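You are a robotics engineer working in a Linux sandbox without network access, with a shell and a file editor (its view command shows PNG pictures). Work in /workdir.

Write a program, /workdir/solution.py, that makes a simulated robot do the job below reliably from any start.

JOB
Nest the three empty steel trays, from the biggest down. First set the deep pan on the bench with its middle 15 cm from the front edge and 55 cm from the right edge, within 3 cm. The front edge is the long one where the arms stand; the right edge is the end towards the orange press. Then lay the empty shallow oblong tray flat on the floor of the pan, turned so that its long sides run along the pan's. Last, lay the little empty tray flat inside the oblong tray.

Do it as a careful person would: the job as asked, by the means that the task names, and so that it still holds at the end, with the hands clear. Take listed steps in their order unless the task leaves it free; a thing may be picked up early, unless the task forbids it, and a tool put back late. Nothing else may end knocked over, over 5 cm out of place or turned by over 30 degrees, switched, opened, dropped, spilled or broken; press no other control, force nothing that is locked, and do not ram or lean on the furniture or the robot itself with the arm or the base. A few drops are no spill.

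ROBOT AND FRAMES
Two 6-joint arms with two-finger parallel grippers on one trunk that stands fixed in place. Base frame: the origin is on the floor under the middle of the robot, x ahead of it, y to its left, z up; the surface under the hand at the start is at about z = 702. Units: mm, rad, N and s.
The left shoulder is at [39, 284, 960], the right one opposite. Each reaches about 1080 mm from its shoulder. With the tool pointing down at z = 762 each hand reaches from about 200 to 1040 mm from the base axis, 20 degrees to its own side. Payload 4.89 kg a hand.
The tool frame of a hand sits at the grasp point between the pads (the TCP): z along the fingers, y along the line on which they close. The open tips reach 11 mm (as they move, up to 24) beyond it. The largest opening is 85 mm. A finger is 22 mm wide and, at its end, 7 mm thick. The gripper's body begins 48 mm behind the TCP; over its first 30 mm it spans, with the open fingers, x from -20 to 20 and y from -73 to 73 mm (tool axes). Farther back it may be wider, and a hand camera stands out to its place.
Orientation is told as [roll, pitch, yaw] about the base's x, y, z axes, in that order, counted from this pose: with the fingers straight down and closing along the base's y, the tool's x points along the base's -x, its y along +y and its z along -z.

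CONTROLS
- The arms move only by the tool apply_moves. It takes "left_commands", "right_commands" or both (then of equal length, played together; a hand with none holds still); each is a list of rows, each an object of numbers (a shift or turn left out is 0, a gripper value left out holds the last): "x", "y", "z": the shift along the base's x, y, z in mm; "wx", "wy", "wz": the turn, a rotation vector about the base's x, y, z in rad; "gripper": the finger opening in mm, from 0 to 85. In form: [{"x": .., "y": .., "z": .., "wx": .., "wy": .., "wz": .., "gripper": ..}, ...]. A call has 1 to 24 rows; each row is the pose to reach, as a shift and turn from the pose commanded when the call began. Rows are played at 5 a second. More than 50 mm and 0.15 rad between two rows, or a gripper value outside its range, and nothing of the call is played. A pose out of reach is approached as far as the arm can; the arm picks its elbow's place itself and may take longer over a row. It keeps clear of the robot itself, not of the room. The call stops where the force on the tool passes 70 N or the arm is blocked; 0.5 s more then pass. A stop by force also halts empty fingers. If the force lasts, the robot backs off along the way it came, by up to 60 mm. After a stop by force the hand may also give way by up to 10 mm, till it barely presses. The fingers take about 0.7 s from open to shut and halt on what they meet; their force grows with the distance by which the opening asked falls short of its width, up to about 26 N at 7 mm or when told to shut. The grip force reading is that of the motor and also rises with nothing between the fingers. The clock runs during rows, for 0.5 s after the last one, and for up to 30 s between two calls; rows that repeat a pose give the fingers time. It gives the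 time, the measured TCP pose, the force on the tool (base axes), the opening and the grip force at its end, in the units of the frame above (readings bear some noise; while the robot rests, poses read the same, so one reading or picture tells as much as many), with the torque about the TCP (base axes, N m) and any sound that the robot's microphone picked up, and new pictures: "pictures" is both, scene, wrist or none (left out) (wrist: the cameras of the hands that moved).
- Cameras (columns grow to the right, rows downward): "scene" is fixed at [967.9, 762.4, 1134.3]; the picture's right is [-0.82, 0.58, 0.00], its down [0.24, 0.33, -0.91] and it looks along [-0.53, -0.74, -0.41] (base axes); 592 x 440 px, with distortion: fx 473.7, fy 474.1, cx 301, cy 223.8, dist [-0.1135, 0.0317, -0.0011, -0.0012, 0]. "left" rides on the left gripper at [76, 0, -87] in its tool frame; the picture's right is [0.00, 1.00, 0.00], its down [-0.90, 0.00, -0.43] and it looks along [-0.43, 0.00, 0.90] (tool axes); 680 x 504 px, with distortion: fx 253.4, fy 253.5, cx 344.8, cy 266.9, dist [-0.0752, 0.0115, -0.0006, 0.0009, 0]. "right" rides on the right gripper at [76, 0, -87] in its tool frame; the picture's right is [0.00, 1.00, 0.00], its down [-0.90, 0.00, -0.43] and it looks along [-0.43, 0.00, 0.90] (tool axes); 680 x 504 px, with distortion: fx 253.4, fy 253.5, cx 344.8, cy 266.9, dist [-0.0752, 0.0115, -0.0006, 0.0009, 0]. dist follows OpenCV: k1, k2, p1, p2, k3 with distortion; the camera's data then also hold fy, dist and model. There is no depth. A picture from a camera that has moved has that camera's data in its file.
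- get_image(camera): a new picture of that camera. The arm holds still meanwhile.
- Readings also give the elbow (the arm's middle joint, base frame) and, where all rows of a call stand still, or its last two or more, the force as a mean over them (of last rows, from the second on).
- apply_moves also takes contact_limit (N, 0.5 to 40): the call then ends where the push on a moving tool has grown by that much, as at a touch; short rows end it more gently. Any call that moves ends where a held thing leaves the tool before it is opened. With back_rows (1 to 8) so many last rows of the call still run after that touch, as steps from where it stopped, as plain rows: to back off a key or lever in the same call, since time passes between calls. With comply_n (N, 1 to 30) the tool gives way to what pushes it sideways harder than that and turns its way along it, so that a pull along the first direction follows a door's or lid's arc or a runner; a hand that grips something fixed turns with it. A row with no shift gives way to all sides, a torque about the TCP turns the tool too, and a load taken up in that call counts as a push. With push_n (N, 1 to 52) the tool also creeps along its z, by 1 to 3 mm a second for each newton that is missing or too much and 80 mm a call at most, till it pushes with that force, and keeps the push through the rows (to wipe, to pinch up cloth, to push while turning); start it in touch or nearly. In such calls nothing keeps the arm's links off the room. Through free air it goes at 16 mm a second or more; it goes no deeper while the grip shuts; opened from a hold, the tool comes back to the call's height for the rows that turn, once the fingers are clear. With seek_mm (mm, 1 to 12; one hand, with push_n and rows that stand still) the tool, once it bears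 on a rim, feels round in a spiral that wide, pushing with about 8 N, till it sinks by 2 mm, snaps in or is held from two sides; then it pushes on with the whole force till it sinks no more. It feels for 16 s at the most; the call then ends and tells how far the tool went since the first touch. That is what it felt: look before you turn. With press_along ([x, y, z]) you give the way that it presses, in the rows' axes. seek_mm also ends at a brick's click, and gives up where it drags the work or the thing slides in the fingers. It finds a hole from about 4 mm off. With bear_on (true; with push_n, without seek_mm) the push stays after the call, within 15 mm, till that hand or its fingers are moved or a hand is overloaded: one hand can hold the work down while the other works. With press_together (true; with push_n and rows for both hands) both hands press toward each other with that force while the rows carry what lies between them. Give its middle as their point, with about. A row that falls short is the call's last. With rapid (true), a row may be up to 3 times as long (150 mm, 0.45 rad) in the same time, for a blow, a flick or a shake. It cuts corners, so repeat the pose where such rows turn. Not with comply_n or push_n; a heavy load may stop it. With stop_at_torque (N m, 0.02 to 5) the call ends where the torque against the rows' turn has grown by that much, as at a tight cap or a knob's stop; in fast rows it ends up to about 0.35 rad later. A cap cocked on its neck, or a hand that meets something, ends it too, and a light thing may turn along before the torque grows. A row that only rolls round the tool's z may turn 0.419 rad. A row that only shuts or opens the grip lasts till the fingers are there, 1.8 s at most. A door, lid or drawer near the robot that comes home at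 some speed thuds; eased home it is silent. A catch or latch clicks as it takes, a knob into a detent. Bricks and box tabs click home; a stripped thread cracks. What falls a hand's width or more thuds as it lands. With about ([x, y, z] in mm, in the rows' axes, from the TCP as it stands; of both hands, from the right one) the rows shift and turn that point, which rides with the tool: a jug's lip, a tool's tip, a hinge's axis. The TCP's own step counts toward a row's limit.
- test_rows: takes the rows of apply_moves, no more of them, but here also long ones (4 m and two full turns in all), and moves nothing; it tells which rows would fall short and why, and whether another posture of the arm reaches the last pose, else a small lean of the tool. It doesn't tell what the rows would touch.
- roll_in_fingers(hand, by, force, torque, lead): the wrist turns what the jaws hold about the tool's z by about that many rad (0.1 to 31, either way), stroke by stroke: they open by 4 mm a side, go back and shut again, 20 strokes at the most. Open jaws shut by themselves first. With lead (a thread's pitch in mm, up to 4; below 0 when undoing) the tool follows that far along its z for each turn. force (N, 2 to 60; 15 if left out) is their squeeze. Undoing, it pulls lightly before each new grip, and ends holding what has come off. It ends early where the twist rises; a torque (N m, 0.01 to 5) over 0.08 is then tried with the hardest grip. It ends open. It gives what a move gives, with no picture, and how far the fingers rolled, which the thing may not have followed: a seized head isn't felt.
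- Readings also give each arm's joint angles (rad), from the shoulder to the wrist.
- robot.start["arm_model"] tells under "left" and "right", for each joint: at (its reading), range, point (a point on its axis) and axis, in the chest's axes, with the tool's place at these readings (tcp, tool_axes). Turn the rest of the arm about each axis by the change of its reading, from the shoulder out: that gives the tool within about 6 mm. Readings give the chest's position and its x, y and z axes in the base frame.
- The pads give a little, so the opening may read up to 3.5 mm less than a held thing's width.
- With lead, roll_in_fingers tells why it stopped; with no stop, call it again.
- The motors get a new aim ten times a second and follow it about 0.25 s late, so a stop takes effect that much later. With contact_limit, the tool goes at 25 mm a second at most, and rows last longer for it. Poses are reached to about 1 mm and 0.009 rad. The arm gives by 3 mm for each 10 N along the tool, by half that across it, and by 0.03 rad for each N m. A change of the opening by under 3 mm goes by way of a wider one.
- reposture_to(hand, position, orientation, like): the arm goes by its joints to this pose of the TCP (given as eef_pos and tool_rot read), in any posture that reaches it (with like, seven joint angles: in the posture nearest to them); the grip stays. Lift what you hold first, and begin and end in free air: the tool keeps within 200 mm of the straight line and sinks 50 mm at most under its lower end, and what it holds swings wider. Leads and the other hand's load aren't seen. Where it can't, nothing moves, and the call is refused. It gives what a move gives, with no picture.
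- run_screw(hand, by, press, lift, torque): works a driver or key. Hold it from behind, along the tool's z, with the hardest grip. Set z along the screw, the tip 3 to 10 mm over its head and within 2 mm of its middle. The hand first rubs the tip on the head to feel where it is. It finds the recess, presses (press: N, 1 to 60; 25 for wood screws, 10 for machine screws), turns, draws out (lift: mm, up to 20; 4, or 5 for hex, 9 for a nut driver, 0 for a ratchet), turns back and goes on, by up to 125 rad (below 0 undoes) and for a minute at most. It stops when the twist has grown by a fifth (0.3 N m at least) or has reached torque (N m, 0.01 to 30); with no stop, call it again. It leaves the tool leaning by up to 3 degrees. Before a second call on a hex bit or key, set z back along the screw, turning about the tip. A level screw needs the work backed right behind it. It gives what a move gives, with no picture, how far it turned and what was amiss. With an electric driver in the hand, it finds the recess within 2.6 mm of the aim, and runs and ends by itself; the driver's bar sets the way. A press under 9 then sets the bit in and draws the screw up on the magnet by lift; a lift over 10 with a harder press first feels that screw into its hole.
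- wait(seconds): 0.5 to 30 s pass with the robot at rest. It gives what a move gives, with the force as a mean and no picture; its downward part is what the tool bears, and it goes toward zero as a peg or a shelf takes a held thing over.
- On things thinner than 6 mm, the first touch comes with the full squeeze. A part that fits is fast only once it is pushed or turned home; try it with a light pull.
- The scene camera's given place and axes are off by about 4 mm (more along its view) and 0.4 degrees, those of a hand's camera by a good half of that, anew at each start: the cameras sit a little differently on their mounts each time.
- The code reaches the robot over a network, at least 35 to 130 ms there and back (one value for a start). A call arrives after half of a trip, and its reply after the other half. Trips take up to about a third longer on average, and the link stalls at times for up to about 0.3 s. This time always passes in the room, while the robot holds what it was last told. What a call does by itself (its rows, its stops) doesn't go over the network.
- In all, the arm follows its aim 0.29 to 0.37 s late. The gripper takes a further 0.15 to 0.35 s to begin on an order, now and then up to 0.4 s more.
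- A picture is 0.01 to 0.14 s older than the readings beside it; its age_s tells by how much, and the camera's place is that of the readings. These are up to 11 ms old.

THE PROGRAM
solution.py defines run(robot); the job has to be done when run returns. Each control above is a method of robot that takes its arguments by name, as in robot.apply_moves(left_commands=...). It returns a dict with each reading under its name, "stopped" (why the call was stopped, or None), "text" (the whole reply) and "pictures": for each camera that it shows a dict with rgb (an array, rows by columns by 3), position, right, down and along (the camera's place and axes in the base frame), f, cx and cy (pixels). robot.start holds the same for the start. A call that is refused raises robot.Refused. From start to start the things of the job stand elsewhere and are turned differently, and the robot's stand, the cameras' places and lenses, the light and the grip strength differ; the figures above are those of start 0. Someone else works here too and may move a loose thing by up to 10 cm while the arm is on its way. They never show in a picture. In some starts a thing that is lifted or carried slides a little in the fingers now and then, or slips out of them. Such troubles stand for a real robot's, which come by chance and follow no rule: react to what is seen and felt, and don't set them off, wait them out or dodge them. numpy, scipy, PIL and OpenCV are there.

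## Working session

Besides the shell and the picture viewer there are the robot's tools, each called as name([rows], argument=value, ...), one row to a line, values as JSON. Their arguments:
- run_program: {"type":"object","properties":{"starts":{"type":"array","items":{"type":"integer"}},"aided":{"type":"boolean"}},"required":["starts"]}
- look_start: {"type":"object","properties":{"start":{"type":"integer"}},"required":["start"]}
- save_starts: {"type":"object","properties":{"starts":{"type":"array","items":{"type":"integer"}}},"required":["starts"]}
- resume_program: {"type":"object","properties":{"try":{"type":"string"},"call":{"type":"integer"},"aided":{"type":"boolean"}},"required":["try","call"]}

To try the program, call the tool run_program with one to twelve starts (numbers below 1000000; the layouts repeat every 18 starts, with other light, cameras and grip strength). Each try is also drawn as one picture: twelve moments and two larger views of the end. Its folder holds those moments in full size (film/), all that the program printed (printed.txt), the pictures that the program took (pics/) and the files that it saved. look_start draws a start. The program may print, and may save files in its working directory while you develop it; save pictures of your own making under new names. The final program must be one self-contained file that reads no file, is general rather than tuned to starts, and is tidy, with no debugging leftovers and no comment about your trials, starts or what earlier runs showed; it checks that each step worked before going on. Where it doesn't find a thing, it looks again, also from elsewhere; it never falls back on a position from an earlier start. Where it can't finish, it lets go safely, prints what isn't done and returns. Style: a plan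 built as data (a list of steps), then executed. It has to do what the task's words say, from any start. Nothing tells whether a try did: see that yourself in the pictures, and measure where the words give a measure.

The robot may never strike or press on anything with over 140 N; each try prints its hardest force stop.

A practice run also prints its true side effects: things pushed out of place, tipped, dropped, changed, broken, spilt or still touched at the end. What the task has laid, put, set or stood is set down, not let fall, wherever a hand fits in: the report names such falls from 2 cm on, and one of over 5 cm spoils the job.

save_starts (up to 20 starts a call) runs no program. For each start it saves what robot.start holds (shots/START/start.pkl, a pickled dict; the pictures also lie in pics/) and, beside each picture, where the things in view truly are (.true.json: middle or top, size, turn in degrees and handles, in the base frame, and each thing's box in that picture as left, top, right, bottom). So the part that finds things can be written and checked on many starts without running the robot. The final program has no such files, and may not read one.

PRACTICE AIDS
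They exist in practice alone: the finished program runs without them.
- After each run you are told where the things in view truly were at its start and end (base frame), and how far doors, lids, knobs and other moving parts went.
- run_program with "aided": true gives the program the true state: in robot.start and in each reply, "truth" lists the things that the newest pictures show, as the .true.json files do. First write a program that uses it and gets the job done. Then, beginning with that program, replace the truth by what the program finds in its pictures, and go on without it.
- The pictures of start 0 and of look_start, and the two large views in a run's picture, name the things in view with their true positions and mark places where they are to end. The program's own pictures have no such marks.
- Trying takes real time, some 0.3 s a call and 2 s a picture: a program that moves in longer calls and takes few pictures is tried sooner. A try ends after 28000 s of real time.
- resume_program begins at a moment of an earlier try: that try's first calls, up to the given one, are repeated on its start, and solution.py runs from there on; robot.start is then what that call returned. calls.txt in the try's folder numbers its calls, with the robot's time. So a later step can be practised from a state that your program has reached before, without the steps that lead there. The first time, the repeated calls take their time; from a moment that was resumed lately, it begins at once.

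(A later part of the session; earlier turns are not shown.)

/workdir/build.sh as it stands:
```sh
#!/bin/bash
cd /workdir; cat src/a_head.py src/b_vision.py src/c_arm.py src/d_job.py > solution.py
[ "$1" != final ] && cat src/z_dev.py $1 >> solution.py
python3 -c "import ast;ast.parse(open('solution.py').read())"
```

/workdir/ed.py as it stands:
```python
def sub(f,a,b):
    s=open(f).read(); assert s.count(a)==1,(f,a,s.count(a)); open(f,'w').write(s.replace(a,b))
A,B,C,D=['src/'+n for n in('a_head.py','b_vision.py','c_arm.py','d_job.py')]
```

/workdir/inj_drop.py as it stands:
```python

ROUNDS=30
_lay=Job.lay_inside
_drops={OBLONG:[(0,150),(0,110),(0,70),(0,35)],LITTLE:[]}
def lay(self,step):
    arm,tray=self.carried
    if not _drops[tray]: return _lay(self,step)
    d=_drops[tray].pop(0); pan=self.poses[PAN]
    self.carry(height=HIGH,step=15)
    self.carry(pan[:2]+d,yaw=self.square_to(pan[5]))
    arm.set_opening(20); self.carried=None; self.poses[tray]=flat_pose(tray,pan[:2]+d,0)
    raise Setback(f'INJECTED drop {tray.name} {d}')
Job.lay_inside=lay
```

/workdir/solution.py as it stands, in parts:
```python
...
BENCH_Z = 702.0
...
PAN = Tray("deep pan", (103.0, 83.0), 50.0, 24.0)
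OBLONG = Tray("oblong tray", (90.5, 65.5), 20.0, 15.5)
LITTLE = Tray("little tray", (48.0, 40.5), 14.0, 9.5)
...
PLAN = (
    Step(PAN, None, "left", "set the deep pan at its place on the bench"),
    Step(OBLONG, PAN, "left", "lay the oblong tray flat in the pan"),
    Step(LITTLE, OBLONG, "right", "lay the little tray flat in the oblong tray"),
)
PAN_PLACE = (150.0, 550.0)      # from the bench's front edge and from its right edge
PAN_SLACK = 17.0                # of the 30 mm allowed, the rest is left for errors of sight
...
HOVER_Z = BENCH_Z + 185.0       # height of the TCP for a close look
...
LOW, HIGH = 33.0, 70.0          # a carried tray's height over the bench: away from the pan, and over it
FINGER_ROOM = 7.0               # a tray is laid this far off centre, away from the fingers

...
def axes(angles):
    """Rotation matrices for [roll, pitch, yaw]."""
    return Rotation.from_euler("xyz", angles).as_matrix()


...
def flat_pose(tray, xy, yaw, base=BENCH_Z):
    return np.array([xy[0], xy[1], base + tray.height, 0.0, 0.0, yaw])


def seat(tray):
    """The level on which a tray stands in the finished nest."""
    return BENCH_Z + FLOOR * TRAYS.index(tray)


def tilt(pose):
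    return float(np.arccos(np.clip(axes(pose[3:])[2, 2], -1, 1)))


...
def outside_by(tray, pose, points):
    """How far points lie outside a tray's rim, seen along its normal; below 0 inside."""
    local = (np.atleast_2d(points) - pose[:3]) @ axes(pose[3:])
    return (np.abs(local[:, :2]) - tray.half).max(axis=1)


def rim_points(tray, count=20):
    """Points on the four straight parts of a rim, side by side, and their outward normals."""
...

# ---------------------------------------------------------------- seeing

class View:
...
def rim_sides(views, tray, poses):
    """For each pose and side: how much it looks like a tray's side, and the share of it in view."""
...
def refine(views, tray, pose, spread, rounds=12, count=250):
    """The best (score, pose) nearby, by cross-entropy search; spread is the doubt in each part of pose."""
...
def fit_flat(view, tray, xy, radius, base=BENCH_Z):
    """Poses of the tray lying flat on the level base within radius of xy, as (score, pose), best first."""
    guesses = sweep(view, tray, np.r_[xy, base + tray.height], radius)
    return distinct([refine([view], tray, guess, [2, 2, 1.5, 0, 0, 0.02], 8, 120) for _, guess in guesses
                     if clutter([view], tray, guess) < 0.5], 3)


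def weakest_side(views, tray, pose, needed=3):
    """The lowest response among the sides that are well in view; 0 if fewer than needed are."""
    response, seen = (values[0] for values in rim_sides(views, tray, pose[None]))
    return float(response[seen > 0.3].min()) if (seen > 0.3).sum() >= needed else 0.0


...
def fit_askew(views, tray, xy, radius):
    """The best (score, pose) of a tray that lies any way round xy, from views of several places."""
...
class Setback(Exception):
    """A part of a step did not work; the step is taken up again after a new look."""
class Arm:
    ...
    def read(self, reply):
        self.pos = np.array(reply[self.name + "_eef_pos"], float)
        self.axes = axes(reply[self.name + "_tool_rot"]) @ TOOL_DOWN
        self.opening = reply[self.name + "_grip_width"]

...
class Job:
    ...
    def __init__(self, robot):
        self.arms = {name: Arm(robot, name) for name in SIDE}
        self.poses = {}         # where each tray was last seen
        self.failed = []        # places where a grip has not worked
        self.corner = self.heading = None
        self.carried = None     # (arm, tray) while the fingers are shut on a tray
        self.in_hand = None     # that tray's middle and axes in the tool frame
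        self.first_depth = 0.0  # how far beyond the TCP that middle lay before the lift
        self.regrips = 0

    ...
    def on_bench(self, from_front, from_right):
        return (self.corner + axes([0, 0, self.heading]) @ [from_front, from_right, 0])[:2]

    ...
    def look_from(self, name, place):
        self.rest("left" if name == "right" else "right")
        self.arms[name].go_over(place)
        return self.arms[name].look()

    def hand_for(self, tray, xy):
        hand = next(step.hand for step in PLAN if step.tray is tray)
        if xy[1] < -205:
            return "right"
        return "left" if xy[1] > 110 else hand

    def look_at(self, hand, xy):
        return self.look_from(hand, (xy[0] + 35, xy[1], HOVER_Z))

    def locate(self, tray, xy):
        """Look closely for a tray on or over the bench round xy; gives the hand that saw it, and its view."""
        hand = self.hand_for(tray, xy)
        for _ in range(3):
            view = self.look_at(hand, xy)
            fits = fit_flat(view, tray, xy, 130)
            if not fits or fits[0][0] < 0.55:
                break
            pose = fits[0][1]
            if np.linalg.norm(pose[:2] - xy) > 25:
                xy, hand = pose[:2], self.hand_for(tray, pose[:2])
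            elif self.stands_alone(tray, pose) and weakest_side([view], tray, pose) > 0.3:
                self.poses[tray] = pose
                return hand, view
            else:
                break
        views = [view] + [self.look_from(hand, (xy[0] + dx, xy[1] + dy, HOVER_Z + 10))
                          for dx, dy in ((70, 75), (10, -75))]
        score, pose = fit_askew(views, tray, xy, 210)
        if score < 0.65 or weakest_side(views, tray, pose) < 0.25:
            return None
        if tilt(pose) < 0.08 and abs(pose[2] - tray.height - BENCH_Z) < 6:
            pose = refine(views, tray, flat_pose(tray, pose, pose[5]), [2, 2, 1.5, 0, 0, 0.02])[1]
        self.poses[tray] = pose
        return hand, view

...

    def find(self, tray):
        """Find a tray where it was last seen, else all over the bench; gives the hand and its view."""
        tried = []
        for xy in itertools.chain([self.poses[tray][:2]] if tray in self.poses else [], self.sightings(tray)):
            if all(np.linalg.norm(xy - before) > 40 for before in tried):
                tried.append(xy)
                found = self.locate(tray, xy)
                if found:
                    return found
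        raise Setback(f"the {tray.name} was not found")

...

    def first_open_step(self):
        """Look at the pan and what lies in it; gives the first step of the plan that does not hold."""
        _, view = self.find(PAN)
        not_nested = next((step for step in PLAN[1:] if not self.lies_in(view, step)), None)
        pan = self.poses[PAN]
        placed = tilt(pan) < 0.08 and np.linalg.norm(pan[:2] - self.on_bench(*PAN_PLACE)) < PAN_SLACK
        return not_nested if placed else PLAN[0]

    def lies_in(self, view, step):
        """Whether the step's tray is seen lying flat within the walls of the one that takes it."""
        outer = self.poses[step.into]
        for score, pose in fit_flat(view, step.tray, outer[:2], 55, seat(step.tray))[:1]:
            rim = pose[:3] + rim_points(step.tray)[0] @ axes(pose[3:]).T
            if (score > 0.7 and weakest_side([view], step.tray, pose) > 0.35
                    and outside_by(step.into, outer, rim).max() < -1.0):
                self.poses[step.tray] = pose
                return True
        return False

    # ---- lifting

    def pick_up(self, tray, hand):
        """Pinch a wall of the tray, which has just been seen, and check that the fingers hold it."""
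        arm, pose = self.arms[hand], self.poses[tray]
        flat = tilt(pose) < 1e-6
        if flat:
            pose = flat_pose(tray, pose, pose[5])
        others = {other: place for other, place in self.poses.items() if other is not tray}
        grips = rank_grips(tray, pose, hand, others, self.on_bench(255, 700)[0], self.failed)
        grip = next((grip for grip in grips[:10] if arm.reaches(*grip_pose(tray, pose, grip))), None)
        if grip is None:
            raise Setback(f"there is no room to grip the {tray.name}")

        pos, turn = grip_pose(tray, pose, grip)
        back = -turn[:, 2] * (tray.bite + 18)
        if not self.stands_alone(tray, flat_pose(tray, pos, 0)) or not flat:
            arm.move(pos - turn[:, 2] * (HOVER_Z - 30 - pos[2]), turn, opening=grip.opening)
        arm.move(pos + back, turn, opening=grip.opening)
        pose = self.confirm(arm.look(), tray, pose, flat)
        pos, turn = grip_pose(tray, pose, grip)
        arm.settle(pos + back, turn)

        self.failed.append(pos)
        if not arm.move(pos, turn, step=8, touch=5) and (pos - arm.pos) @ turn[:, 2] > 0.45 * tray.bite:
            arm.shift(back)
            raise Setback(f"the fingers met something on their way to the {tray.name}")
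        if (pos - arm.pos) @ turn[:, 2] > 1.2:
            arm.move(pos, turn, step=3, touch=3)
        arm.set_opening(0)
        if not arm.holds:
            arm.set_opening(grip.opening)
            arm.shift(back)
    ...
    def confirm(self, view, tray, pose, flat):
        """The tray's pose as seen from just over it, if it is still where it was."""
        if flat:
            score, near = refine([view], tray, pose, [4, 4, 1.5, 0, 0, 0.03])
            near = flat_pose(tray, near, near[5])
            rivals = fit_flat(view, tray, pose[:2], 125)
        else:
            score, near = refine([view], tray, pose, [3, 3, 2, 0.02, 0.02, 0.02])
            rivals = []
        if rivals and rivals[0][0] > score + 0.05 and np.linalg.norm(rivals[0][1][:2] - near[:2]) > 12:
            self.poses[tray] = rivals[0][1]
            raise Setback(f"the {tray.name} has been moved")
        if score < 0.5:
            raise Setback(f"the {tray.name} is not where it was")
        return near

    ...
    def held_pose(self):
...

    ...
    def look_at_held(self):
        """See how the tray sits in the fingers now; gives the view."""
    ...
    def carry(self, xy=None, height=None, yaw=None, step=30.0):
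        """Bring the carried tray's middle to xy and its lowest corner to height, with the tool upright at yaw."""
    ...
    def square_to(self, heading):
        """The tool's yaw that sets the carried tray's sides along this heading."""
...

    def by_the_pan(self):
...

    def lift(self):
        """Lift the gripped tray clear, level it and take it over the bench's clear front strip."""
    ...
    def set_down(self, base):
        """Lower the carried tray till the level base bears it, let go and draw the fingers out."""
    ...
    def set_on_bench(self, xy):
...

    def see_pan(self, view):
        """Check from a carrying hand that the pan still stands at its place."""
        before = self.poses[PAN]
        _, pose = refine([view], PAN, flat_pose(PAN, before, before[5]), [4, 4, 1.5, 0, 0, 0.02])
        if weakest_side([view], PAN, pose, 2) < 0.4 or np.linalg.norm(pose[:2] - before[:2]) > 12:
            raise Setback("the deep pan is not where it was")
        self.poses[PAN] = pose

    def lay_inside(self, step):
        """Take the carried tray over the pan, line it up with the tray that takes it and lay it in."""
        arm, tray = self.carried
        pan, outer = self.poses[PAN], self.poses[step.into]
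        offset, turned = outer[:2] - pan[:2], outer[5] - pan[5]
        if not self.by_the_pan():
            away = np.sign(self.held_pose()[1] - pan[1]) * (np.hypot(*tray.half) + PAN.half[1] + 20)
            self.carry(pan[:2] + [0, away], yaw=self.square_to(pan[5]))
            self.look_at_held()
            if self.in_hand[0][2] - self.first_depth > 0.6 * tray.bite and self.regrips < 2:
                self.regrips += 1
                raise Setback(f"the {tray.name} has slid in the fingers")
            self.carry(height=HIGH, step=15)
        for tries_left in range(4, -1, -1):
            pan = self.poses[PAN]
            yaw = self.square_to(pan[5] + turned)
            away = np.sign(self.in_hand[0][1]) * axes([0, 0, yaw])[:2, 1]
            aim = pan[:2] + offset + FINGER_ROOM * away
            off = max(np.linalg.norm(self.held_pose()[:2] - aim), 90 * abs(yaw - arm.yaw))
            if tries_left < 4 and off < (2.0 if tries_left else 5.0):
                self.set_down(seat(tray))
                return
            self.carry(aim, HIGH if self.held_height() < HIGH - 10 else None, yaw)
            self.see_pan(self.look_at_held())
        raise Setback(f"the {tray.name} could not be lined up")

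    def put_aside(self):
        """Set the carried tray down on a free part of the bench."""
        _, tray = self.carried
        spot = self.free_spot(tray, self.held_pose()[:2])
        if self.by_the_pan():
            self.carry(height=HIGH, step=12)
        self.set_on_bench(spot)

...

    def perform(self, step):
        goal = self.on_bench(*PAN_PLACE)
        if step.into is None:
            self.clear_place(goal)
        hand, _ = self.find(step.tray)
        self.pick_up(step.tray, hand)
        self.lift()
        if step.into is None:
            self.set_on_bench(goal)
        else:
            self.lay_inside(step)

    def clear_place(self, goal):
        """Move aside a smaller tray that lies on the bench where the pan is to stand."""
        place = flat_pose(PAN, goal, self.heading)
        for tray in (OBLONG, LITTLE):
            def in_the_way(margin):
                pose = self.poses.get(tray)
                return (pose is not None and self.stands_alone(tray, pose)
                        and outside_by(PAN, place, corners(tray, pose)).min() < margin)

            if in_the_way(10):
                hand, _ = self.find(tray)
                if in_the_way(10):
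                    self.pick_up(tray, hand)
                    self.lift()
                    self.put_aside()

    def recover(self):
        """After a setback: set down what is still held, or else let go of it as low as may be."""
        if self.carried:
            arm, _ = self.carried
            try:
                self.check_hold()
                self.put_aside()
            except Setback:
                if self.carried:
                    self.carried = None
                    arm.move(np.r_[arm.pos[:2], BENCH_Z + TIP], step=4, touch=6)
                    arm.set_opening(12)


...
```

```bash
cd /workdir && sed -n '/INJECTED drop oblong tray (0, 150)/,/Step: lay the little/p' runs/008_start4/log.txt | grep -v "go_over\|settle\|test every\|rank_grips" | sed 's/<<module>//; s/ \[[-0-9., ]*\] Fz/ Fz/; s/ r0.0 p0.0//g' | cut -c1-150
```

```text
## Setback: INJECTED drop oblong tray (0, 150)
  pic 11
    > fit_flat locate deep pan 1.27[685.2 -128.3 754.6 y0.3] 1.07[659.7 -128.6 754.2 y0.0] 0.7s
    > weakest_side locate deep pan 0.91 0.0s
    > fit_flat lies_in oblong tray 0.56[712.1 -119.6 724.6 y-89.5] 0.52[638.7 -119.9 724.4 y-89.5] 0.6s
## Step: lay the oblong tray flat in the pan
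  pic 12
    > fit_flat locate oblong tray 1.40[681.0 37.1 724.5 y0.2] 0.99[671.5 37.1 724.3 y0.2] 0.6s
    > weakest_side locate oblong tray 1.18 0.0s
  43 t65.8 pick_up l [680.7, 101.6, 763.8] Fz 0.7 w 23.8 
  pic 13
    > refine confirm oblong tray 1.16[681.1 37.2 723.9 y0.2] 0.1s
    > fit_flat confirm oblong tray 1.16[681.1 37.2 723.9 y0.2] 0.92[673.2 37.1 723.8 y0.2] 0.8s
  45 t68.8 pick_up l [680.5, 103.1, 730.1] Fz 0.1 w 23.8 
  46 t70.0 set_opening<pick_up l [680.6, 103.0, 730.3] Fz 1.1 w 2.9 
      TRUE bolt tray [684.0, 37.0, 712.0] y 0 tilt 0 [702.0, 722.0]
  pic 14
    > held [680.7 37.0 722.8 r-1.3 p-0.5 y0.5] drop -1.7
  48 t72.5 carry<lift l [680.7, 104.0, 801.9] Fz -2.3 w 3.4 
      TRUE bolt tray [684.0, 38.0, 782.0] y 0 tilt 1 [771.0, 794.0]
  49 t73.3 carry<lift l [681.0, 104.3, 801.2] Fz -3.5 w 3.4 
  50 t74.2 carry<lay l [681.1, 104.1, 802.4] Fz -2.3 w 3.4 
      TRUE bolt tray [684.0, 38.0, 783.0] y 0 tilt 1 [771.0, 794.0]
  51 t75.3 carry<lay l [684.7, 47.0, 801.5] Fz -2.6 w 3.4 
      TRUE bolt tray [688.0, -19.0, 782.0] y 0 tilt 1 [770.0, 793.0]
  52 t77.0 set_opening<lay l [684.8, 47.3, 801.6] Fz 0.7 w 20.3 
      TRUE bolt tray [693.0, 14.0, 738.0] y 0 tilt 24 [702.0, 774.0]
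## Setback: INJECTED drop oblong tray (0, 110)
      TRUE bolt tray [693.0, 15.0, 738.0] y 0 tilt 23 [702.0, 774.0]
      TRUE bolt tray [693.0, 17.0, 738.0] y 0 tilt 23 [702.0, 773.0]
  pic 15
    > fit_flat locate deep pan 1.10[685.1 -116.4 754.3 y0.2] 1.10[685.2 -128.6 754.0 y0.4] 0.6s
    > weakest_side locate deep pan 0.44 0.0s
    > fit_flat lies_in oblong tray 0.50[710.5 -111.5 726.8 y-89.7] 0.48[685.1 -87.4 727.6 y0.3] 0.5s
## Step: lay the oblong tray flat in the pan
  pic 16
    > fit_flat locate oblong tray 0.80[687.3 17.8 715.6 y0.3] 0.69[686.3 11.2 722.8 y-0.4] 0.7s
  pic 17
    > fit_flat locate oblong tray 0.79[684.9 10.1 725.6 y-0.0] 0.54[714.1 -101.7 722.3 y-89.5] 0.7s
  pic 18
  pic 19
    > fit_askew locate oblong tray 0.95[690.8 19.4 749.1 r22.7 p0.4 y0.3] 7.2s
    > weakest_side locate oblong tray 0.64 0.0s
  65 t98.5 pick_up l [690.4, 132.8, 846.6] Fz 0.1 w 12.8 
  66 t99.8 pick_up l [689.0, 95.8, 762.8] Fz 0.2 w 12.8 
  pic 20
    > refine confirm oblong tray 1.15[690.5 21.3 749.3 r23.1 p0.3 y0.5] 0.1s
  69 t102.9 pick_up l [690.0, 83.8, 731.0] Fz 0.1 w 12.8 
  70 t105.2 set_opening<pick_up l [689.9, 83.7, 731.9] Fz -0.4 w 2.8 
      TRUE wash pan [688.0, -128.0, 727.0] y 0 tilt 0 [702.0, 752.0]
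      TRUE bolt tray [692.0, 15.0, 738.0] y 1 tilt 23 [702.0, 774.0]
  pic 21
      TRUE bolt tray [692.0, 14.0, 738.0] y 1 tilt 23 [702.0, 774.0]
    > held [690.2 19.4 749.0 r24.3 p0.1 y1.5] drop 2.2
  72 t107.5 carry<lift l [689.6, 84.1, 800.9] Fz -3.3 w 3.4 
      TRUE bolt tray [692.0, 14.0, 805.0] y 1 tilt 21 [771.0, 838.0]
  73 t109.0 carry<lift l [689.9, 84.8, 827.4] Fz -3.6 w 3.4 
      TRUE bolt tray [693.0, 19.0, 804.0] y 1 tilt 2 [791.0, 816.0]
  74 t110.0 carry<lay l [690.0, 85.0, 802.9] Fz -3.2 w 3.4 
      TRUE bolt tray [693.0, 19.0, 779.0] y 1 tilt 2 [767.0, 792.0]
  75 t111.3 carry<lay l [685.2, 19.3, 803.8] Fz -3.2 w 3.4 
      TRUE bolt tray [686.0, -47.0, 779.0] y -1 tilt 2 [767.0, 792.0]
  76 t112.5 set_opening<lay l [685.2, 19.2, 803.7] Fz 0.3 w 20.0 
      TRUE bolt tray [686.0, -50.0, 761.0] y -1 tilt 16 [732.0, 789.0]
## Setback: INJECTED drop oblong tray (0, 70)
      TRUE wash pan [688.0, -127.0, 727.0] y 0 tilt 0 [702.0, 752.0]
      TRUE bolt tray [685.0, -78.0, 746.0] y 0 tilt 28 [706.0, 786.0]
      TRUE bolt tray [685.0, -90.0, 743.0] y 0 tilt 24 [706.0, 780.0]
  pic 22
    > fit_flat locate deep pan 0.89[685.3 -128.5 754.3 y0.3] 0.85[685.1 -106.9 754.0 y0.5] 0.7s
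    > weakest_side locate deep pan -0.09 0.0s
      TRUE bolt tray [685.0, -96.0, 741.0] y 0 tilt 23 [706.0, 777.0]
  pic 23
      TRUE bolt tray [685.0, -99.0, 741.0] y 0 tilt 22 [706.0, 776.0]
  pic 24
    > fit_askew locate deep pan 0.88[685.0 -129.1 753.3 r-0.3 p-0.8 y0.0] 4.9s
    > weakest_side locate deep pan 0.12 0.0s
      TRUE bolt tray [685.0, -104.0, 740.0] y 0 tilt 21 [706.0, 774.0]
  pic 25
    > fit_flat sightings deep pan 0.74[1016.2 373.6 748.8 y1.0] 0.72[1009.0 356.5 755.8 y-0.2] 1.5s
  pic 26
    > fit_flat sightings deep pan 0.80[691.6 -101.6 747.1 y0.1] 0.80[691.2 -126.5 748.2 y0.1] 1.5s
  pic 27
    > fit_flat sightings deep pan 0.83[685.6 -138.3 746.8 y0.0] 0.77[684.5 -125.4 756.0 y0.1] 1.4s
  pic 28
    > fit_flat sightings deep pan 0.74[682.9 -128.6 753.9 y0.3] 0.62[683.1 -113.4 752.8 y0.6] 1.1s
  pic 29
    > fit_flat sightings deep pan 0.52[455.8 309.4 752.5 y0.2] 0.52[475.3 489.6 752.8 y90.0] 1.4s
  pic 30
    > fit_flat sightings deep pan 0.57[650.1 -297.3 753.5 y-0.3] 0.56[629.7 -319.1 755.1 y90.0] 1.3s
  pic 31
    > fit_flat locate deep pan 0.56[631.5 -314.4 751.0 y-90.0] 0.56[651.8 -294.8 752.2 y0.1] 0.6s
  pic 32
    > fit_flat locate deep pan 0.58[628.0 -315.0 752.5 y-89.8] 0.55[647.6 -267.8 751.6 y0.2] 0.6s
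    > weakest_side locate deep pan 0.04 0.0s
  pic 33
  pic 34
    > fit_askew locate deep pan 0.73[673.2 -75.4 767.1 r2.8 p23.5 y-89.4] 4.4s
    > weakest_side locate deep pan 0.50 0.0s
    > fit_flat lies_in oblong tray 0.81[656.7 -81.1 728.7 y89.6] 0.75[656.7 -74.1 726.1 y89.6] 0.5s
    > weakest_side lies_in oblong tray -0.01 0.0s
## Step: set the deep pan at its place on the bench
  pic 35
    > fit_flat locate deep pan 1.14[685.1 -127.5 754.4 y0.2] 0.84[657.5 -127.4 754.9 y0.2] 0.6s
  pic 36
    > fit_flat locate deep pan 0.93[685.4 -121.0 754.3 y-0.2] 0.93[685.3 -128.7 754.6 y0.1] 0.6s
    > weakest_side locate deep pan 0.30 0.0s
  112 t171.8 pick_up l [685.1, -37.6, 793.1] Fz -0.4 w 23.9 
  pic 37
    > refine confirm deep pan 0.90[684.6 -131.9 751.5 y0.3] 0.1s
    > fit_flat confirm deep pan 0.90[684.6 -131.9 751.5 y0.3] 0.77[659.7 -132.1 751.4 y0.5] 0.6s
  115 t175.2 pick_up l [685.2, -49.3, 773.0] Fz 4.5 w 23.9 stopped in row 5 (left hand): the force on the tool changed by as much as w
      TRUE bolt tray [686.0, -106.0, 739.0] y 0 tilt 21 [706.0, 773.0]
  116 t176.3 pick_up l [685.1, -48.9, 814.2] Fz -0.6 w 23.9 
      TRUE bolt tray [685.0, -107.0, 739.0] y 0 tilt 21 [706.0, 773.0]
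## Setback: the fingers met something on their way to the deep pan
  pic 38
    > fit_flat locate deep pan 1.03[685.3 -127.3 754.6 y0.3] 0.88[685.2 -121.3 754.2 y0.2] 0.5s
    > weakest_side locate deep pan 0.71 0.0s
    > fit_flat lies_in oblong tray 0.74[638.4 -121.5 721.5 y-89.2] 0.73[653.5 -121.7 722.3 y-87.0] 0.4s
    > weakest_side lies_in oblong tray 0.01 0.0s
## Step: lay the oblong tray flat in the pan
  pic 39
    > fit_flat locate oblong tray 0.71[663.6 -109.2 721.7 y0.8] 0.68[678.9 -109.2 721.5 y0.9] 0.4s
  pic 40
    > fit_flat locate oblong tray 0.81[654.4 -123.6 717.5 y-88.5] 0.78[640.9 -123.7 716.8 y-89.7] 0.6s
  pic 41
  pic 42
    > fit_askew locate oblong tray 1.08[682.7 -110.8 749.4 r-20.8 p0.8 y-0.1] 6.3s
    > weakest_side locate oblong tray 0.71 0.0s
  129 t194.8 pick_up l [681.5, -79.5, 851.4] Fz -0.2 w 24.2 
  130 t195.8 pick_up l [682.4, -64.3, 811.7] Fz 0.4 w 24.2 
  pic 43
    > refine confirm oblong tray 0.99[683.3 -111.5 748.7 r-20.0 p0.3 y0.1] 0.1s
  133 t198.9 pick_up l [683.2, -52.4, 779.6] Fz 0.6 w 24.2 
  134 t200.3 set_opening<pick_up l [683.2, -52.6, 779.5] Fz 0.7 w 3.0 
      TRUE bolt tray [685.0, -108.0, 739.0] y 0 tilt 21 [706.0, 772.0]
  pic 44
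    > held [683.0 -111.6 747.7 r-18.4 p1.1 y0.6] drop 0.1
  136 t202.7 carry<lift l [682.9, -52.3, 845.1] Fz -3.0 w 3.4 
      TRUE bolt tray [685.0, -108.0, 804.0] y 0 tilt 21 [770.0, 838.0]
  137 t203.9 carry<lift l [683.5, -44.6, 822.8] Fz -2.7 w 3.4 
      TRUE bolt tray [686.0, -111.0, 803.0] y 0 tilt 1 [792.0, 815.0]
  138 t205.0 carry<lay l [683.0, -44.9, 804.7] Fz -2.9 w 3.4 
      TRUE bolt tray [685.0, -111.0, 785.0] y 0 tilt 1 [774.0, 797.0]
  139 t205.9 carry<lay l [686.8, -26.4, 805.0] Fz -2.3 w 3.4 
      TRUE bolt tray [688.0, -92.0, 785.0] y -1 tilt 1 [773.0, 798.0]
  140 t207.3 set_opening<lay l [686.6, -26.6, 805.1] Fz -0.3 w 19.9 
      TRUE bolt tray [687.0, -95.0, 742.0] y 0 tilt 23 [706.0, 777.0]
## Setback: INJECTED drop oblong tray (0, 35)
      TRUE bolt tray [687.0, -97.0, 741.0] y 0 tilt 23 [706.0, 776.0]
      TRUE bolt tray [687.0, -100.0, 741.0] y 0 tilt 22 [706.0, 775.0]
  pic 45
    > fit_flat locate deep pan 0.92[685.0 -128.2 754.9 y0.4] 0.92[684.9 -116.3 755.1 y0.1] 0.6s
    > weakest_side locate deep pan 0.21 0.0s
      TRUE bolt tray [687.0, -102.0, 740.0] y 0 tilt 22 [706.0, 775.0]
  pic 46
      TRUE bolt tray [687.0, -104.0, 740.0] y 0 tilt 21 [706.0, 774.0]
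  pic 47
    > fit_askew locate deep pan 0.92[685.0 -127.6 754.2 r-0.1 p0.3 y0.2] 4.5s
    > weakest_side locate deep pan 0.60 0.0s
    > refine locate deep pan 0.92[685.2 -127.5 754.2 y0.2] 0.2s
    > fit_flat lies_in oblong tray 0.75[680.5 -86.4 725.6 y0.3] 0.70[665.0 -86.5 725.8 y0.1] 0.5s
    > weakest_side lies_in oblong tray 0.20 0.0s
## Step: lay the oblong tray flat in the pan
  pic 48
    > fit_flat locate oblong tray 0.81[664.3 -99.9 724.5 y0.6] 0.79[637.9 -123.6 719.5 y-89.7] 0.7s
  pic 49
  pic 50
    > fit_askew locate oblong tray 1.13[683.8 -107.5 750.8 r21.3 p-0.4 y-0.1] 7.9s
    > weakest_side locate oblong tray 0.87 0.0s
  155 t235.8 pick_up l [683.5, -76.2, 852.5] Fz -0.3 w 24.3 
  156 t236.9 pick_up l [683.4, -61.5, 813.4] Fz -0.1 w 24.3 
  pic 51
    > refine confirm oblong tray 0.99[684.3 -108.0 748.9 r20.3 p-0.6 y0.2] 0.1s
  159 t240.1 pick_up l [683.1, -49.7, 779.5] Fz 1.0 w 24.3 
  160 t241.5 set_opening<pick_up l [682.9, -50.3, 780.2] Fz 3.6 w 2.8 
      TRUE bolt tray [687.0, -106.0, 740.0] y 1 tilt 21 [706.0, 773.0]
  pic 52
    > held [684.8 -109.3 747.1 r17.7 p-0.8 y1.1] drop 1.1
  162 t244.7 carry<lift l [683.2, -51.3, 845.3] Fz -3.6 w 3.2 
      TRUE bolt tray [687.0, -106.0, 804.0] y 1 tilt 21 [770.0, 839.0]
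  163 t246.0 carry<lift l [684.6, -43.2, 823.3] Fz -2.5 w 3.2 
      TRUE bolt tray [688.0, -109.0, 804.0] y 0 tilt 2 [791.0, 816.0]
  164 t246.8 carry<lay_inside l [683.9, -68.3, 822.5] Fz -3.0 w 3.2 
      TRUE bolt tray [687.0, -134.0, 803.0] y 0 tilt 1 [792.0, 815.0]
  pic 53
    > held [683.7 -134.7 812.4 r-2.0 p-0.3 y0.5] drop -0.3
    > refine see_pan deep pan 0.47[675.0 -128.9 753.1 y-0.2] 0.1s
    > weakest_side see_pan deep pan 0.64 0.0s
  166 t248.4 carry<lay_inside l [675.9, -69.4, 823.5] Fz -3.1 w 3.2 
      TRUE bolt tray [678.0, -135.0, 804.0] y -1 tilt 2 [791.0, 816.0]
  pic 54
    > held [674.8 -135.6 812.7 r-1.7 p-0.2 y0.1] drop -0.0
    > refine see_pan deep pan 0.46[667.8 -127.7 753.3 y0.3] 0.1s
    > weakest_side see_pan deep pan 0.61 0.0s
  168 t249.9 carry<lay_inside l [668.4, -68.2, 822.9] Fz -3.0 w 3.2 
      TRUE bolt tray [671.0, -134.0, 803.0] y -1 tilt 2 [791.0, 816.0]
  pic 55
      TRUE bolt tray [671.0, -134.0, 803.0] y -1 tilt 1 [791.0, 816.0]
    > held [667.9 -134.5 811.7 r-2.3 p0.1 y-0.1] drop 0.3
    > refine see_pan deep pan 0.37[667.0 -127.1 751.5 y1.3] 0.1s
    > weakest_side see_pan deep pan 0.00 0.0s
## Setback: the deep pan is not where it was
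  170 t251.5 carry<put_aside l [667.7, -67.4, 805.8] Fz -2.7 w 3.2 
      TRUE bolt tray [670.0, -133.0, 786.0] y -1 tilt 1 [774.0, 798.0]
  171 t254.2 carry<set_on_bench l [682.3, 213.1, 806.1] Fz -3.2 w 3.2 
      TRUE bolt tray [685.0, 147.0, 786.0] y 0 tilt 1 [774.0, 798.0]
  172 t256.8 set_down<set_on_bench l [682.1, 212.8, 757.8] Fz -3.6 w 3.2 
      TRUE bolt tray [685.0, 147.0, 738.0] y 0 tilt 1 [725.0, 750.0]
  173 t259.5 set_down<set_on_bench l [682.5, 213.0, 730.4] Fz -0.8 w 2.9 
      TRUE bolt tray [685.0, 147.0, 712.0] y 0 tilt 0 [702.0, 722.0]
  174 t261.0 set_opening<set_down l [681.9, 212.2, 730.1] Fz 2.5 w 10.3 
      TRUE bolt tray [685.0, 144.0, 712.0] y 0 tilt 0 [702.0, 722.0]
  175 t262.8 set_down<set_on_bench l [682.1, 212.8, 791.1] Fz 0.0 w 10.3 
  pic 56
    > fit_flat locate deep pan 1.12[685.3 -128.6 754.3 y0.6] 0.93[656.8 -128.7 754.3 y-0.0] 0.6s
    > weakest_side locate deep pan 0.80 0.0s
    > fit_flat lies_in oblong tray 0.56[684.8 -143.3 727.4 y0.5] 0.53[647.8 -134.5 720.7 y-89.9] 0.5s
## Step: lay the oblong tray flat in the pan
  pic 57
    > fit_flat locate oblong tray 1.35[682.1 143.3 724.2 y0.0] 1.00[673.0 143.3 724.1 y0.1] 0.6s
    > weakest_side locate oblong tray 1.14 0.0s
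  182 t272.4 pick_up l [681.6, 208.7, 764.7] Fz 0.5 w 24.4 
  pic 58
    > refine confirm oblong tray 1.06[682.7 143.6 723.5 y-0.3] 0.2s
    > fit_flat confirm oblong tray 1.06[682.7 143.6 723.7 y-0.3] 0.81[682.2 138.3 718.9 y0.0] 0.7s
  185 t276.1 pick_up l [682.1, 209.1, 730.5] Fz 0.9 w 24.4 
  186 t277.4 set_opening<pick_up l [683.0, 209.7, 730.4] Fz 2.1 w 2.7 
  pic 59
    > held [682.4 143.4 722.7 r-1.3 p-0.3 y0.1] drop -2.9
  188 t279.4 carry<lift l [682.9, 210.4, 765.3] Fz -2.9 w 3.1 
      TRUE bolt tray [685.0, 144.0, 746.0] y 0 tilt 1 [734.0, 757.0]
  189 t280.5 carry<lay_inside l [685.0, 151.8, 765.0] Fz -2.4 w 3.1 
      TRUE bolt tray [687.0, 86.0, 745.0] y 0 tilt 1 [733.0, 757.0]
  pic 60
    > held [684.0 85.2 754.4 r-1.3 p-0.4 y0.9] drop 2.6
  191 t282.2 carry<lay_inside l [685.2, 151.7, 804.8] Fz -2.9 w 3.1 
      TRUE bolt tray [688.0, 86.0, 785.0] y 0 tilt 1 [773.0, 797.0]
  192 t284.5 carry<lay_inside l [686.4, -69.5, 804.0] Fz -3.2 w 3.1 
      TRUE bolt tray [689.0, -136.0, 784.0] y 0 tilt 1 [773.0, 796.0]
  pic 61
      TRUE bolt tray [688.0, -136.0, 784.0] y 0 tilt 1 [773.0, 796.0]
    > held [685.4 -135.9 792.3 r-2.9 p-0.7 y0.4] drop 3.9
    > refine see_pan deep pan 0.63[684.2 -127.4 751.4 y0.3] 0.1s
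    > weakest_side see_pan deep pan 0.76 0.0s
  194 t287.2 set_down<lay_inside l [686.5, -69.2, 764.6] Fz -3.2 w 3.1 
      TRUE bolt tray [689.0, -135.0, 745.0] y 0 tilt 1 [733.0, 756.0]
  195 t290.1 set_down<lay_inside l [687.2, -69.3, 734.3] Fz 0.3 w 2.8 
      TRUE bolt tray [689.0, -135.0, 716.0] y 0 tilt 0 [706.0, 726.0]
  196 t291.6 set_opening<set_down l [686.9, -69.4, 734.2] Fz 1.1 w 9.6 
      TRUE wash pan [688.0, -124.0, 727.0] y 0 tilt 0 [702.0, 752.0]
      TRUE bolt tray [689.0, -132.0, 716.0] y 0 tilt 0 [706.0, 726.0]
  197 t293.3 set_down<lay_inside l [686.8, -69.6, 790.9] Fz 0.3 w 9.8 
  pic 62
    > fit_flat locate deep pan 1.13[685.0 -125.1 754.5 y0.4] 0.96[685.2 -108.3 753.8 y0.3] 0.7s
    > weakest_side locate deep pan 0.85 0.0s
    > fit_flat lies_in oblong tray 1.39[686.8 -132.9 727.7 y-0.1] 1.13[676.9 -132.8 727.8 y-0.2] 0.6s
    > weakest_side lies_in oblong tray 1.11 0.0s
    > fit_flat lies_in little tray 0.75[635.8 -151.6 722.2 y89.9] 0.75[730.9 -158.5 724.4 y-0.1] 0.5s
    > weakest_side lies_in little tray 0.02 0.0s
## Step: lay the little tray flat in the oblong tray
```

```bash
cd /workdir && python3 - <<'E'
from ed import *
s=open(D).read()
def swap(start,end,new):
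    global s
    a=s.index(start); b=s.index(end,a); s=s[:a]+new+s[b:]
swap('    def locate(self','    def find(self','''    def best_flat(self, view, tray, xy, radius, base=BENCH_Z):
        """The likeliest pose of a tray lying flat round xy, or None, and whether it is sure.

        All its sides must show, unless it lies as it was seen before: a smaller tray may then cover one.
        """
        score, pose = next(iter(fit_flat(view, tray, xy, radius, base)), (0.0, None))
        if tray in self.at_rest:
            same_score, same = refine([view], tray, self.poses[tray], [2, 2, 1, 0, 0, 0.01])
            if same_score > max(score - 0.05, 0.7) and sides_seen([view], tray, same)[2] > 0.5:
                return flat_pose(tray, same, same[5], base), True
        if score < 0.55:
            return None, False
        return flat_pose(tray, pose, pose[5], base), score > 0.75 and weakest_side([view], tray, pose) > 0.5

    def note(self, tray, pose):
        self.poses[tray] = pose
        (self.at_rest.add if tilt(pose) < LEVEL else self.at_rest.discard)(tray)

    def locate(self, tray, xy):
        """Look closely for a tray on or over the bench round xy; gives the hand that saw it, and its view."""
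        for _ in range(3):
            hand = self.hand_for(tray, xy)
            view = self.look_at(hand, xy)
            pose, sure = self.best_flat(view, tray, xy, 130)
            if pose is None or np.linalg.norm(pose[:2] - xy) < 25:
                break
            xy = pose[:2]
        if not (sure and self.stands_alone(tray, pose)):
            views = [view] + [self.look_from(hand, (xy[0] + dx, xy[1] + dy, HOVER_Z + 10))
                              for dx, dy in ((70, 75), (10, -75))]
            score, pose = fit_askew(views, tray, xy, 210)
            if score < 0.8 or weakest_side(views, tray, pose) < 0.3:
                return None
            if tilt(pose) < LEVEL and abs(pose[2] - tray.height - BENCH_Z) < 6:
                pose = refine(views, tray, flat_pose(tray, pose, pose[5]), [2, 2, 1.5, 0, 0, 0.02])[1]
                pose = flat_pose(tray, pose, pose[5])
        self.note(tray, pose)
        return hand, view

    def stands_alone(self, tray, pose):
        """Whether a tray at this pose would be clear of the pan, so that it can lie flat on the bench."""
        return tray is PAN or PAN not in self.poses or outside_by(PAN, self.poses[PAN], rim(tray, pose)).min() > 0

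''')
swap('    def first_open_step(self','    # ---- lifting','''    def first_open_step(self):
        """Look at the pan and what lies in it; gives the first step of the plan that does not hold."""
        _, view = self.find(PAN)
        self.nested = [step.tray for step in itertools.takewhile(lambda step: self.lies_in(view, step), PLAN[1:])]
        pan = self.poses[PAN]
        if tilt(pan) > LEVEL or np.linalg.norm(pan[:2] - self.on_bench(*PAN_PLACE)) > PAN_SLACK:
            return PLAN[0]
        return next((step for step in PLAN[1:] if step.tray not in self.nested), None)

    def lies_in(self, view, step):
        """Whether the step's tray is seen lying flat within the walls of the one that takes it."""
        outer = self.poses[step.into]
        pose, sure = self.best_flat(view, step.tray, outer[:2], 55, seat(step.tray))
        if not sure or outside_by(step.into, outer, rim(step.tray, pose)).max() > -1.0:
            return False
        self.note(step.tray, pose)
        return True

''')
swap('    def see_pan(self','    def put_aside','''    def see_pan(self, view):
        """Check from a carrying hand that the pan still stands at its place; gives its pose as that hand sees it."""
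        before = self.poses[PAN]
        _, pose = refine([view], PAN, before, [4, 4, 1.5, 0, 0, 0.02])
        if weakest_side([view], PAN, pose, 2) < 0.4 or np.linalg.norm(pose[:2] - before[:2]) > 12:
            raise Setback("the deep pan is not where it was")
        return pose

    def line_up(self, xy, heading):
        """Hold the carried tray high over xy, square to heading, a little off to leave the fingers room."""
        arm, _ = self.carried
        yaw = self.square_to(heading)
        aim = xy + FINGER_ROOM * np.sign(self.in_hand[0][1]) * axes([0, 0, yaw])[:2, 1]
        for _ in range(4):
            self.carry(aim, HIGH, yaw)
            if max(np.linalg.norm(self.held_pose()[:2] - aim), 90 * abs(yaw - arm.yaw)) < 2.5:
                break

    def lay_inside(self, step):
        """Take the carried tray over the pan, line it up with the tray that takes it and lay it in."""
        _, tray = self.carried
        pan, outer = self.poses[PAN], self.poses[step.into]
        if not self.by_the_pan():
            away = np.sign(self.held_pose()[1] - pan[1]) * (np.hypot(*tray.half) + PAN.half[1] + 20)
            self.carry(pan[:2] + [0, away], yaw=self.square_to(pan[5]))
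            self.look_at_held()
            if self.in_hand[0][2] - self.first_depth > 0.6 * tray.bite and self.regrips < 2:
                self.regrips += 1
                raise Setback(f"the {tray.name} has slid in the fingers")
            self.carry(height=HIGH, step=15)
        self.carry(outer[:2] + [PEEP, 0], HIGH, self.square_to(outer[5]))
        outer = outer + self.see_pan(self.look_at_held()) - pan
        self.line_up(outer[:2], outer[5])
        self.set_down(seat(tray))

''')
swap('    def perform(self','    def recover','''    def perform(self, step):
        if step.into is None:
            self.clear_way()
        hand, _ = self.find(step.tray)
        self.pick_up(step.tray, hand)
        self.lift()
        if step.into is None:
            self.set_on_bench(self.on_bench(*PAN_PLACE))
        else:
            self.lay_inside(step)

    def hinders(self, tray):
        """Whether a smaller tray, as last seen, leans on the pan or lies where the pan is to stand."""
        places = self.poses[PAN], flat_pose(PAN, self.on_bench(*PAN_PLACE), self.heading)
        return tray in self.poses and tray not in self.nested and any(
            outside_by(PAN, place, rim(tray, self.poses[tray])).min() < 12 for place in places)

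    def clear_way(self):
        """Set aside the smaller trays that hinder the pan."""
        for tray in filter(self.hinders, (LITTLE, OBLONG)):
            hand, _ = self.find(tray)
            if self.hinders(tray):
                self.pick_up(tray, hand)
                self.lift()
                self.put_aside()

''')
open(D,'w').write(s)
sub(D,'''        self.failed = [] ''','''        self.at_rest = set()    # the trays seen lying flat and not gripped since
        self.nested = []        # the trays seen lying as they should in the pan
        self.failed = [] ''')
sub(D,'''        flat = tilt(pose) < 1e-6
        if flat:
            pose = flat_pose(tray, pose, pose[5])
''','''        flat = np.allclose(pose, flat_pose(tray, pose, pose[5]))
''')
sub(D,'''        self.failed.append(pos)
''','''        self.at_rest.discard(tray)
        self.failed.append(pos)
''')
sub(D,'''            self.poses[tray] = rivals[0][1]
''','''            self.poses[tray] = flat_pose(tray, rivals[0][1], rivals[0][1][5])
''')
sub(B,'''def weakest_side(views, tray, pose, needed=3):
    """The lowest response among the sides that are well in view; 0 if fewer than needed are."""
    response, seen = (values[0] for values in rim_sides(views, tray, pose[None]))
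    return float(response[seen > 0.3].min()) if (seen > 0.3).sum() >= needed else 0.0''','''def sides_seen(views, tray, pose):
    """The responses of the four sides, best first; those that are hardly in view come last, as NaN."""
    response, seen = (values[0] for values in rim_sides(views, tray, pose[None]))
    return -np.sort(np.where(seen > 0.3, -response, np.nan))


def weakest_side(views, tray, pose, needed=3):
    """The lowest response among the sides that are well in view; 0 if fewer than needed are."""
    sides = sides_seen(views, tray, pose)
    return 0.0 if np.isnan(sides[needed - 1]) else float(np.nanmin(sides))''')
sub(B,'''# ---------------------------------------------------------------- seeing
''','''def rim(tray, pose):
    """Points all along the rim of a tray at this pose."""
    return pose[:3] + rim_points(tray)[0] @ axes(pose[3:]).T


# ---------------------------------------------------------------- seeing
''')
sub(A,'''FINGER_ROOM =''','''PEEP = 18.0                     # a tray is first held this far beyond its place, so that the pan's rim shows
LEVEL = 0.08                    # a tray that tilts less counts as lying flat
FINGER_ROOM =''')
E
sed -i 's/_drops={.*/_drops={OBLONG:[(0,110),(0,60)],LITTLE:[(0,-120),(0,-85),(0,-65),(0,-45),(10,-30),(55,0)]}/' inj_drop.py
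./build.sh inj_drop.py; grep -n "def pick_up" -A42 solution.py
```

```text
721:    def pick_up(self, tray, hand):
722-        """Pinch a wall of the tray, which has just been seen, and check that the fingers hold it."""
723-        arm, pose = self.arms[hand], self.poses[tray]
724-        flat = np.allclose(pose, flat_pose(tray, pose, pose[5]))
725-        others = {other: place for other, place in self.poses.items() if other is not tray}
726-        grips = rank_grips(tray, pose, hand, others, self.on_bench(255, 700)[0], self.failed)
727-        grip = next((grip for grip in grips[:10] if arm.reaches(*grip_pose(tray, pose, grip))), None)
728-        if grip is None:
729-            raise Setback(f"there is no room to grip the {tray.name}")
730-
731-        pos, turn = grip_pose(tray, pose, grip)
732-        back = -turn[:, 2] * (tray.bite + 18)
733-        if not self.stands_alone(tray, flat_pose(tray, pos, 0)) or not flat:
734-            arm.move(pos - turn[:, 2] * (HOVER_Z - 30 - pos[2]), turn, opening=grip.opening)
735-        arm.move(pos + back, turn, opening=grip.opening)
736-        pose = self.confirm(arm.look(), tray, pose, flat)
737-        pos, turn = grip_pose(tray, pose, grip)
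738-        arm.settle(pos + back, turn)
739-
740-        self.at_rest.discard(tray)
741-        self.failed.append(pos)
742-        if not arm.move(pos, turn, step=8, touch=5) and (pos - arm.pos) @ turn[:, 2] > 0.45 * tray.bite:
743-            arm.shift(back)
744-            raise Setback(f"the fingers met something on their way to the {tray.name}")
745-        if (pos - arm.pos) @ turn[:, 2] > 1.2:
746-            arm.move(pos, turn, step=3, touch=3)
747-        arm.set_opening(0)
748-        if not arm.holds:
749-            arm.set_opening(grip.opening)
750-            arm.shift(back)
751-            raise Setback(f"the fingers shut beside the {tray.name}")
752-        self.failed.pop()
753-        self.carried = arm, tray
754-        self.in_hand = turn.T @ (pose[:3] - pos), turn.T @ axes(pose[3:])
755-        if tray is not PAN:
756-            self.look_at_held()
757-        self.first_depth = self.in_hand[0][2]
758-
759-    def confirm(self, view, tray, pose, flat):
760-        """The tray's pose as seen from just over it, if it is still where it was."""
761-        if flat:
762-            score, near = refine([view], tray, pose, [4, 4, 1.5, 0, 0, 0.03])
763-            near = flat_pose(tray, near, near[5])
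```

run_program(starts=[11], aided=true)

```text
start 11: the program ran to its end; ended at 428 s after 259 calls; force stops 0; side effects: none; picture: runs/009_start11/film.png
truly, at the start (base frame, mm): wash pan middle [708.0, 210.0, 727.0], turned 180.0 degrees; bare front strip top [670.0, 100.0, 702.0], turned 180.0 degrees; bolt tray middle [693.0, 439.0, 712.0], turned -73.0 degrees; wash pan top [708.0, 210.0, 705.0], turned 180.0 degrees; seal tray middle [600.0, -479.0, 709.0], turned 10.0 degrees; bolt tray top [693.0, 439.0, 705.0], turned -73.0 degrees; wire hook middle [860.0, -375.0, 704.0], turned -155.0 degrees; cam bearing cap middle [863.0, 359.0, 713.0], turned 179.0 degrees; cam bearing cap middle [868.0, 317.0, 713.0], turned 179.0 degrees; cam bearing cap middle [865.0, 275.0, 713.0], turned 180.0 degrees; cam bearing cap middle [868.0, 401.0, 713.0], turned -179.0 degrees; fifth valve guide middle [1098.0, -165.0, 839.0], slid to 0.0 (shut 0.0, open 1.0); sixth valve guide middle [1103.0, -214.0, 839.0], slid to 0.0 (shut 0.0, open 1.0); cam bearing cap middle [866.0, 443.0, 713.0], turned -178.0 degrees; fourth valve guide middle [1093.0, -117.0, 839.0], slid to 0.0 (shut 0.0, open 1.0); seventh valve guide middle [1108.0, -262.0, 839.0], slid to 0.0 (shut 0.0, open 1.0)
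truly, at the end (base frame, mm): wash pan middle [686.0, -78.0, 727.0], turned 180.0 degrees; bare front strip top [670.0, 100.0, 702.0], turned 180.0 degrees; bolt tray middle [679.0, -66.0, 716.0], turned -1.0 degrees; wash pan top [686.0, -78.0, 705.0], turned 180.0 degrees; seal tray middle [679.0, -76.0, 717.0], turned 0.0 degrees; bolt tray top [679.0, -66.0, 709.0], turned -1.0 degrees; cam bearing cap middle [863.0, 359.0, 713.0], turned 179.0 degrees; cam bearing cap middle [868.0, 317.0, 713.0], turned 179.0 degrees; cam bearing cap middle [865.0, 275.0, 713.0], turned 180.0 degrees; cam bearing cap middle [868.0, 401.0, 713.0], turned -179.0 degrees; cam bearing cap middle [866.0, 443.0, 713.0], turned -178.0 degrees; wire hook middle [860.0, -375.0, 704.0], turned -155.0 degrees; mobile phone middle [878.0, -545.0, 706.0], turned -172.0 degrees; spring retainer middle [971.0, 341.0, 710.0], turned 180.0 degrees
truly, parts that move: fifth valve guide slides from 0 (shut) to 1 (open) mm: 0 at the start, 0 to 0 on the way, 0 at the end; sixth valve guide slides from 0 (shut) to 1 (open) mm: 0 at the start, 0 to 0 on the way, 0 at the end; fourth valve guide slides from 0 (shut) to 1 (open) mm: 0 at the start, 0 to 0 on the way, 0 at the end; seventh valve guide slides from 0 (shut) to 1 (open) mm: 0 at the start, 0 to 0 on the way, 0 at the end; second valve guide slides from 0 (shut) to 1 (open) mm: 0 at the start, 0 to 0 on the way, 0 at the end; third valve guide slides from 0 (shut) to 1 (open) mm: 0 at the start, 0 to 0 on the way, 0 at the end
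Step: set the deep pan at its place on the bench
Step: lay the oblong tray flat in the pan
Setback: INJECTED drop oblong tray (0, 110)
Step: lay the oblong tray flat in the pan
Setback: INJECTED drop oblong tray (0, 60)
Step: lay the little tray flat in the oblong tray
Setback: the little tray slipped out of the fingers
Step: lay the little tray flat in the oblong tray
Setback: INJECTED drop little tray (0, -85)
Step: lay the little tray flat in the oblong tray
Setback: INJECTED drop little tray (0, -65)
Step: lay the little tray flat in the oblong tray
Setback: INJECTED drop little tray (0, -45)
Step: lay the little tray flat in the oblong tray
Setback: the little tray slipped out of the fingers
Step: lay the little tray flat in the oblong tray
Setback: INJECTED drop little tray (10, -30)
Step: lay the little tray flat in the oblong tray
Setback: INJECTED drop little tray (55, 0)
Step: lay the little tray flat in the oblong tray
Done: the three trays are nested at the pan's place.
```

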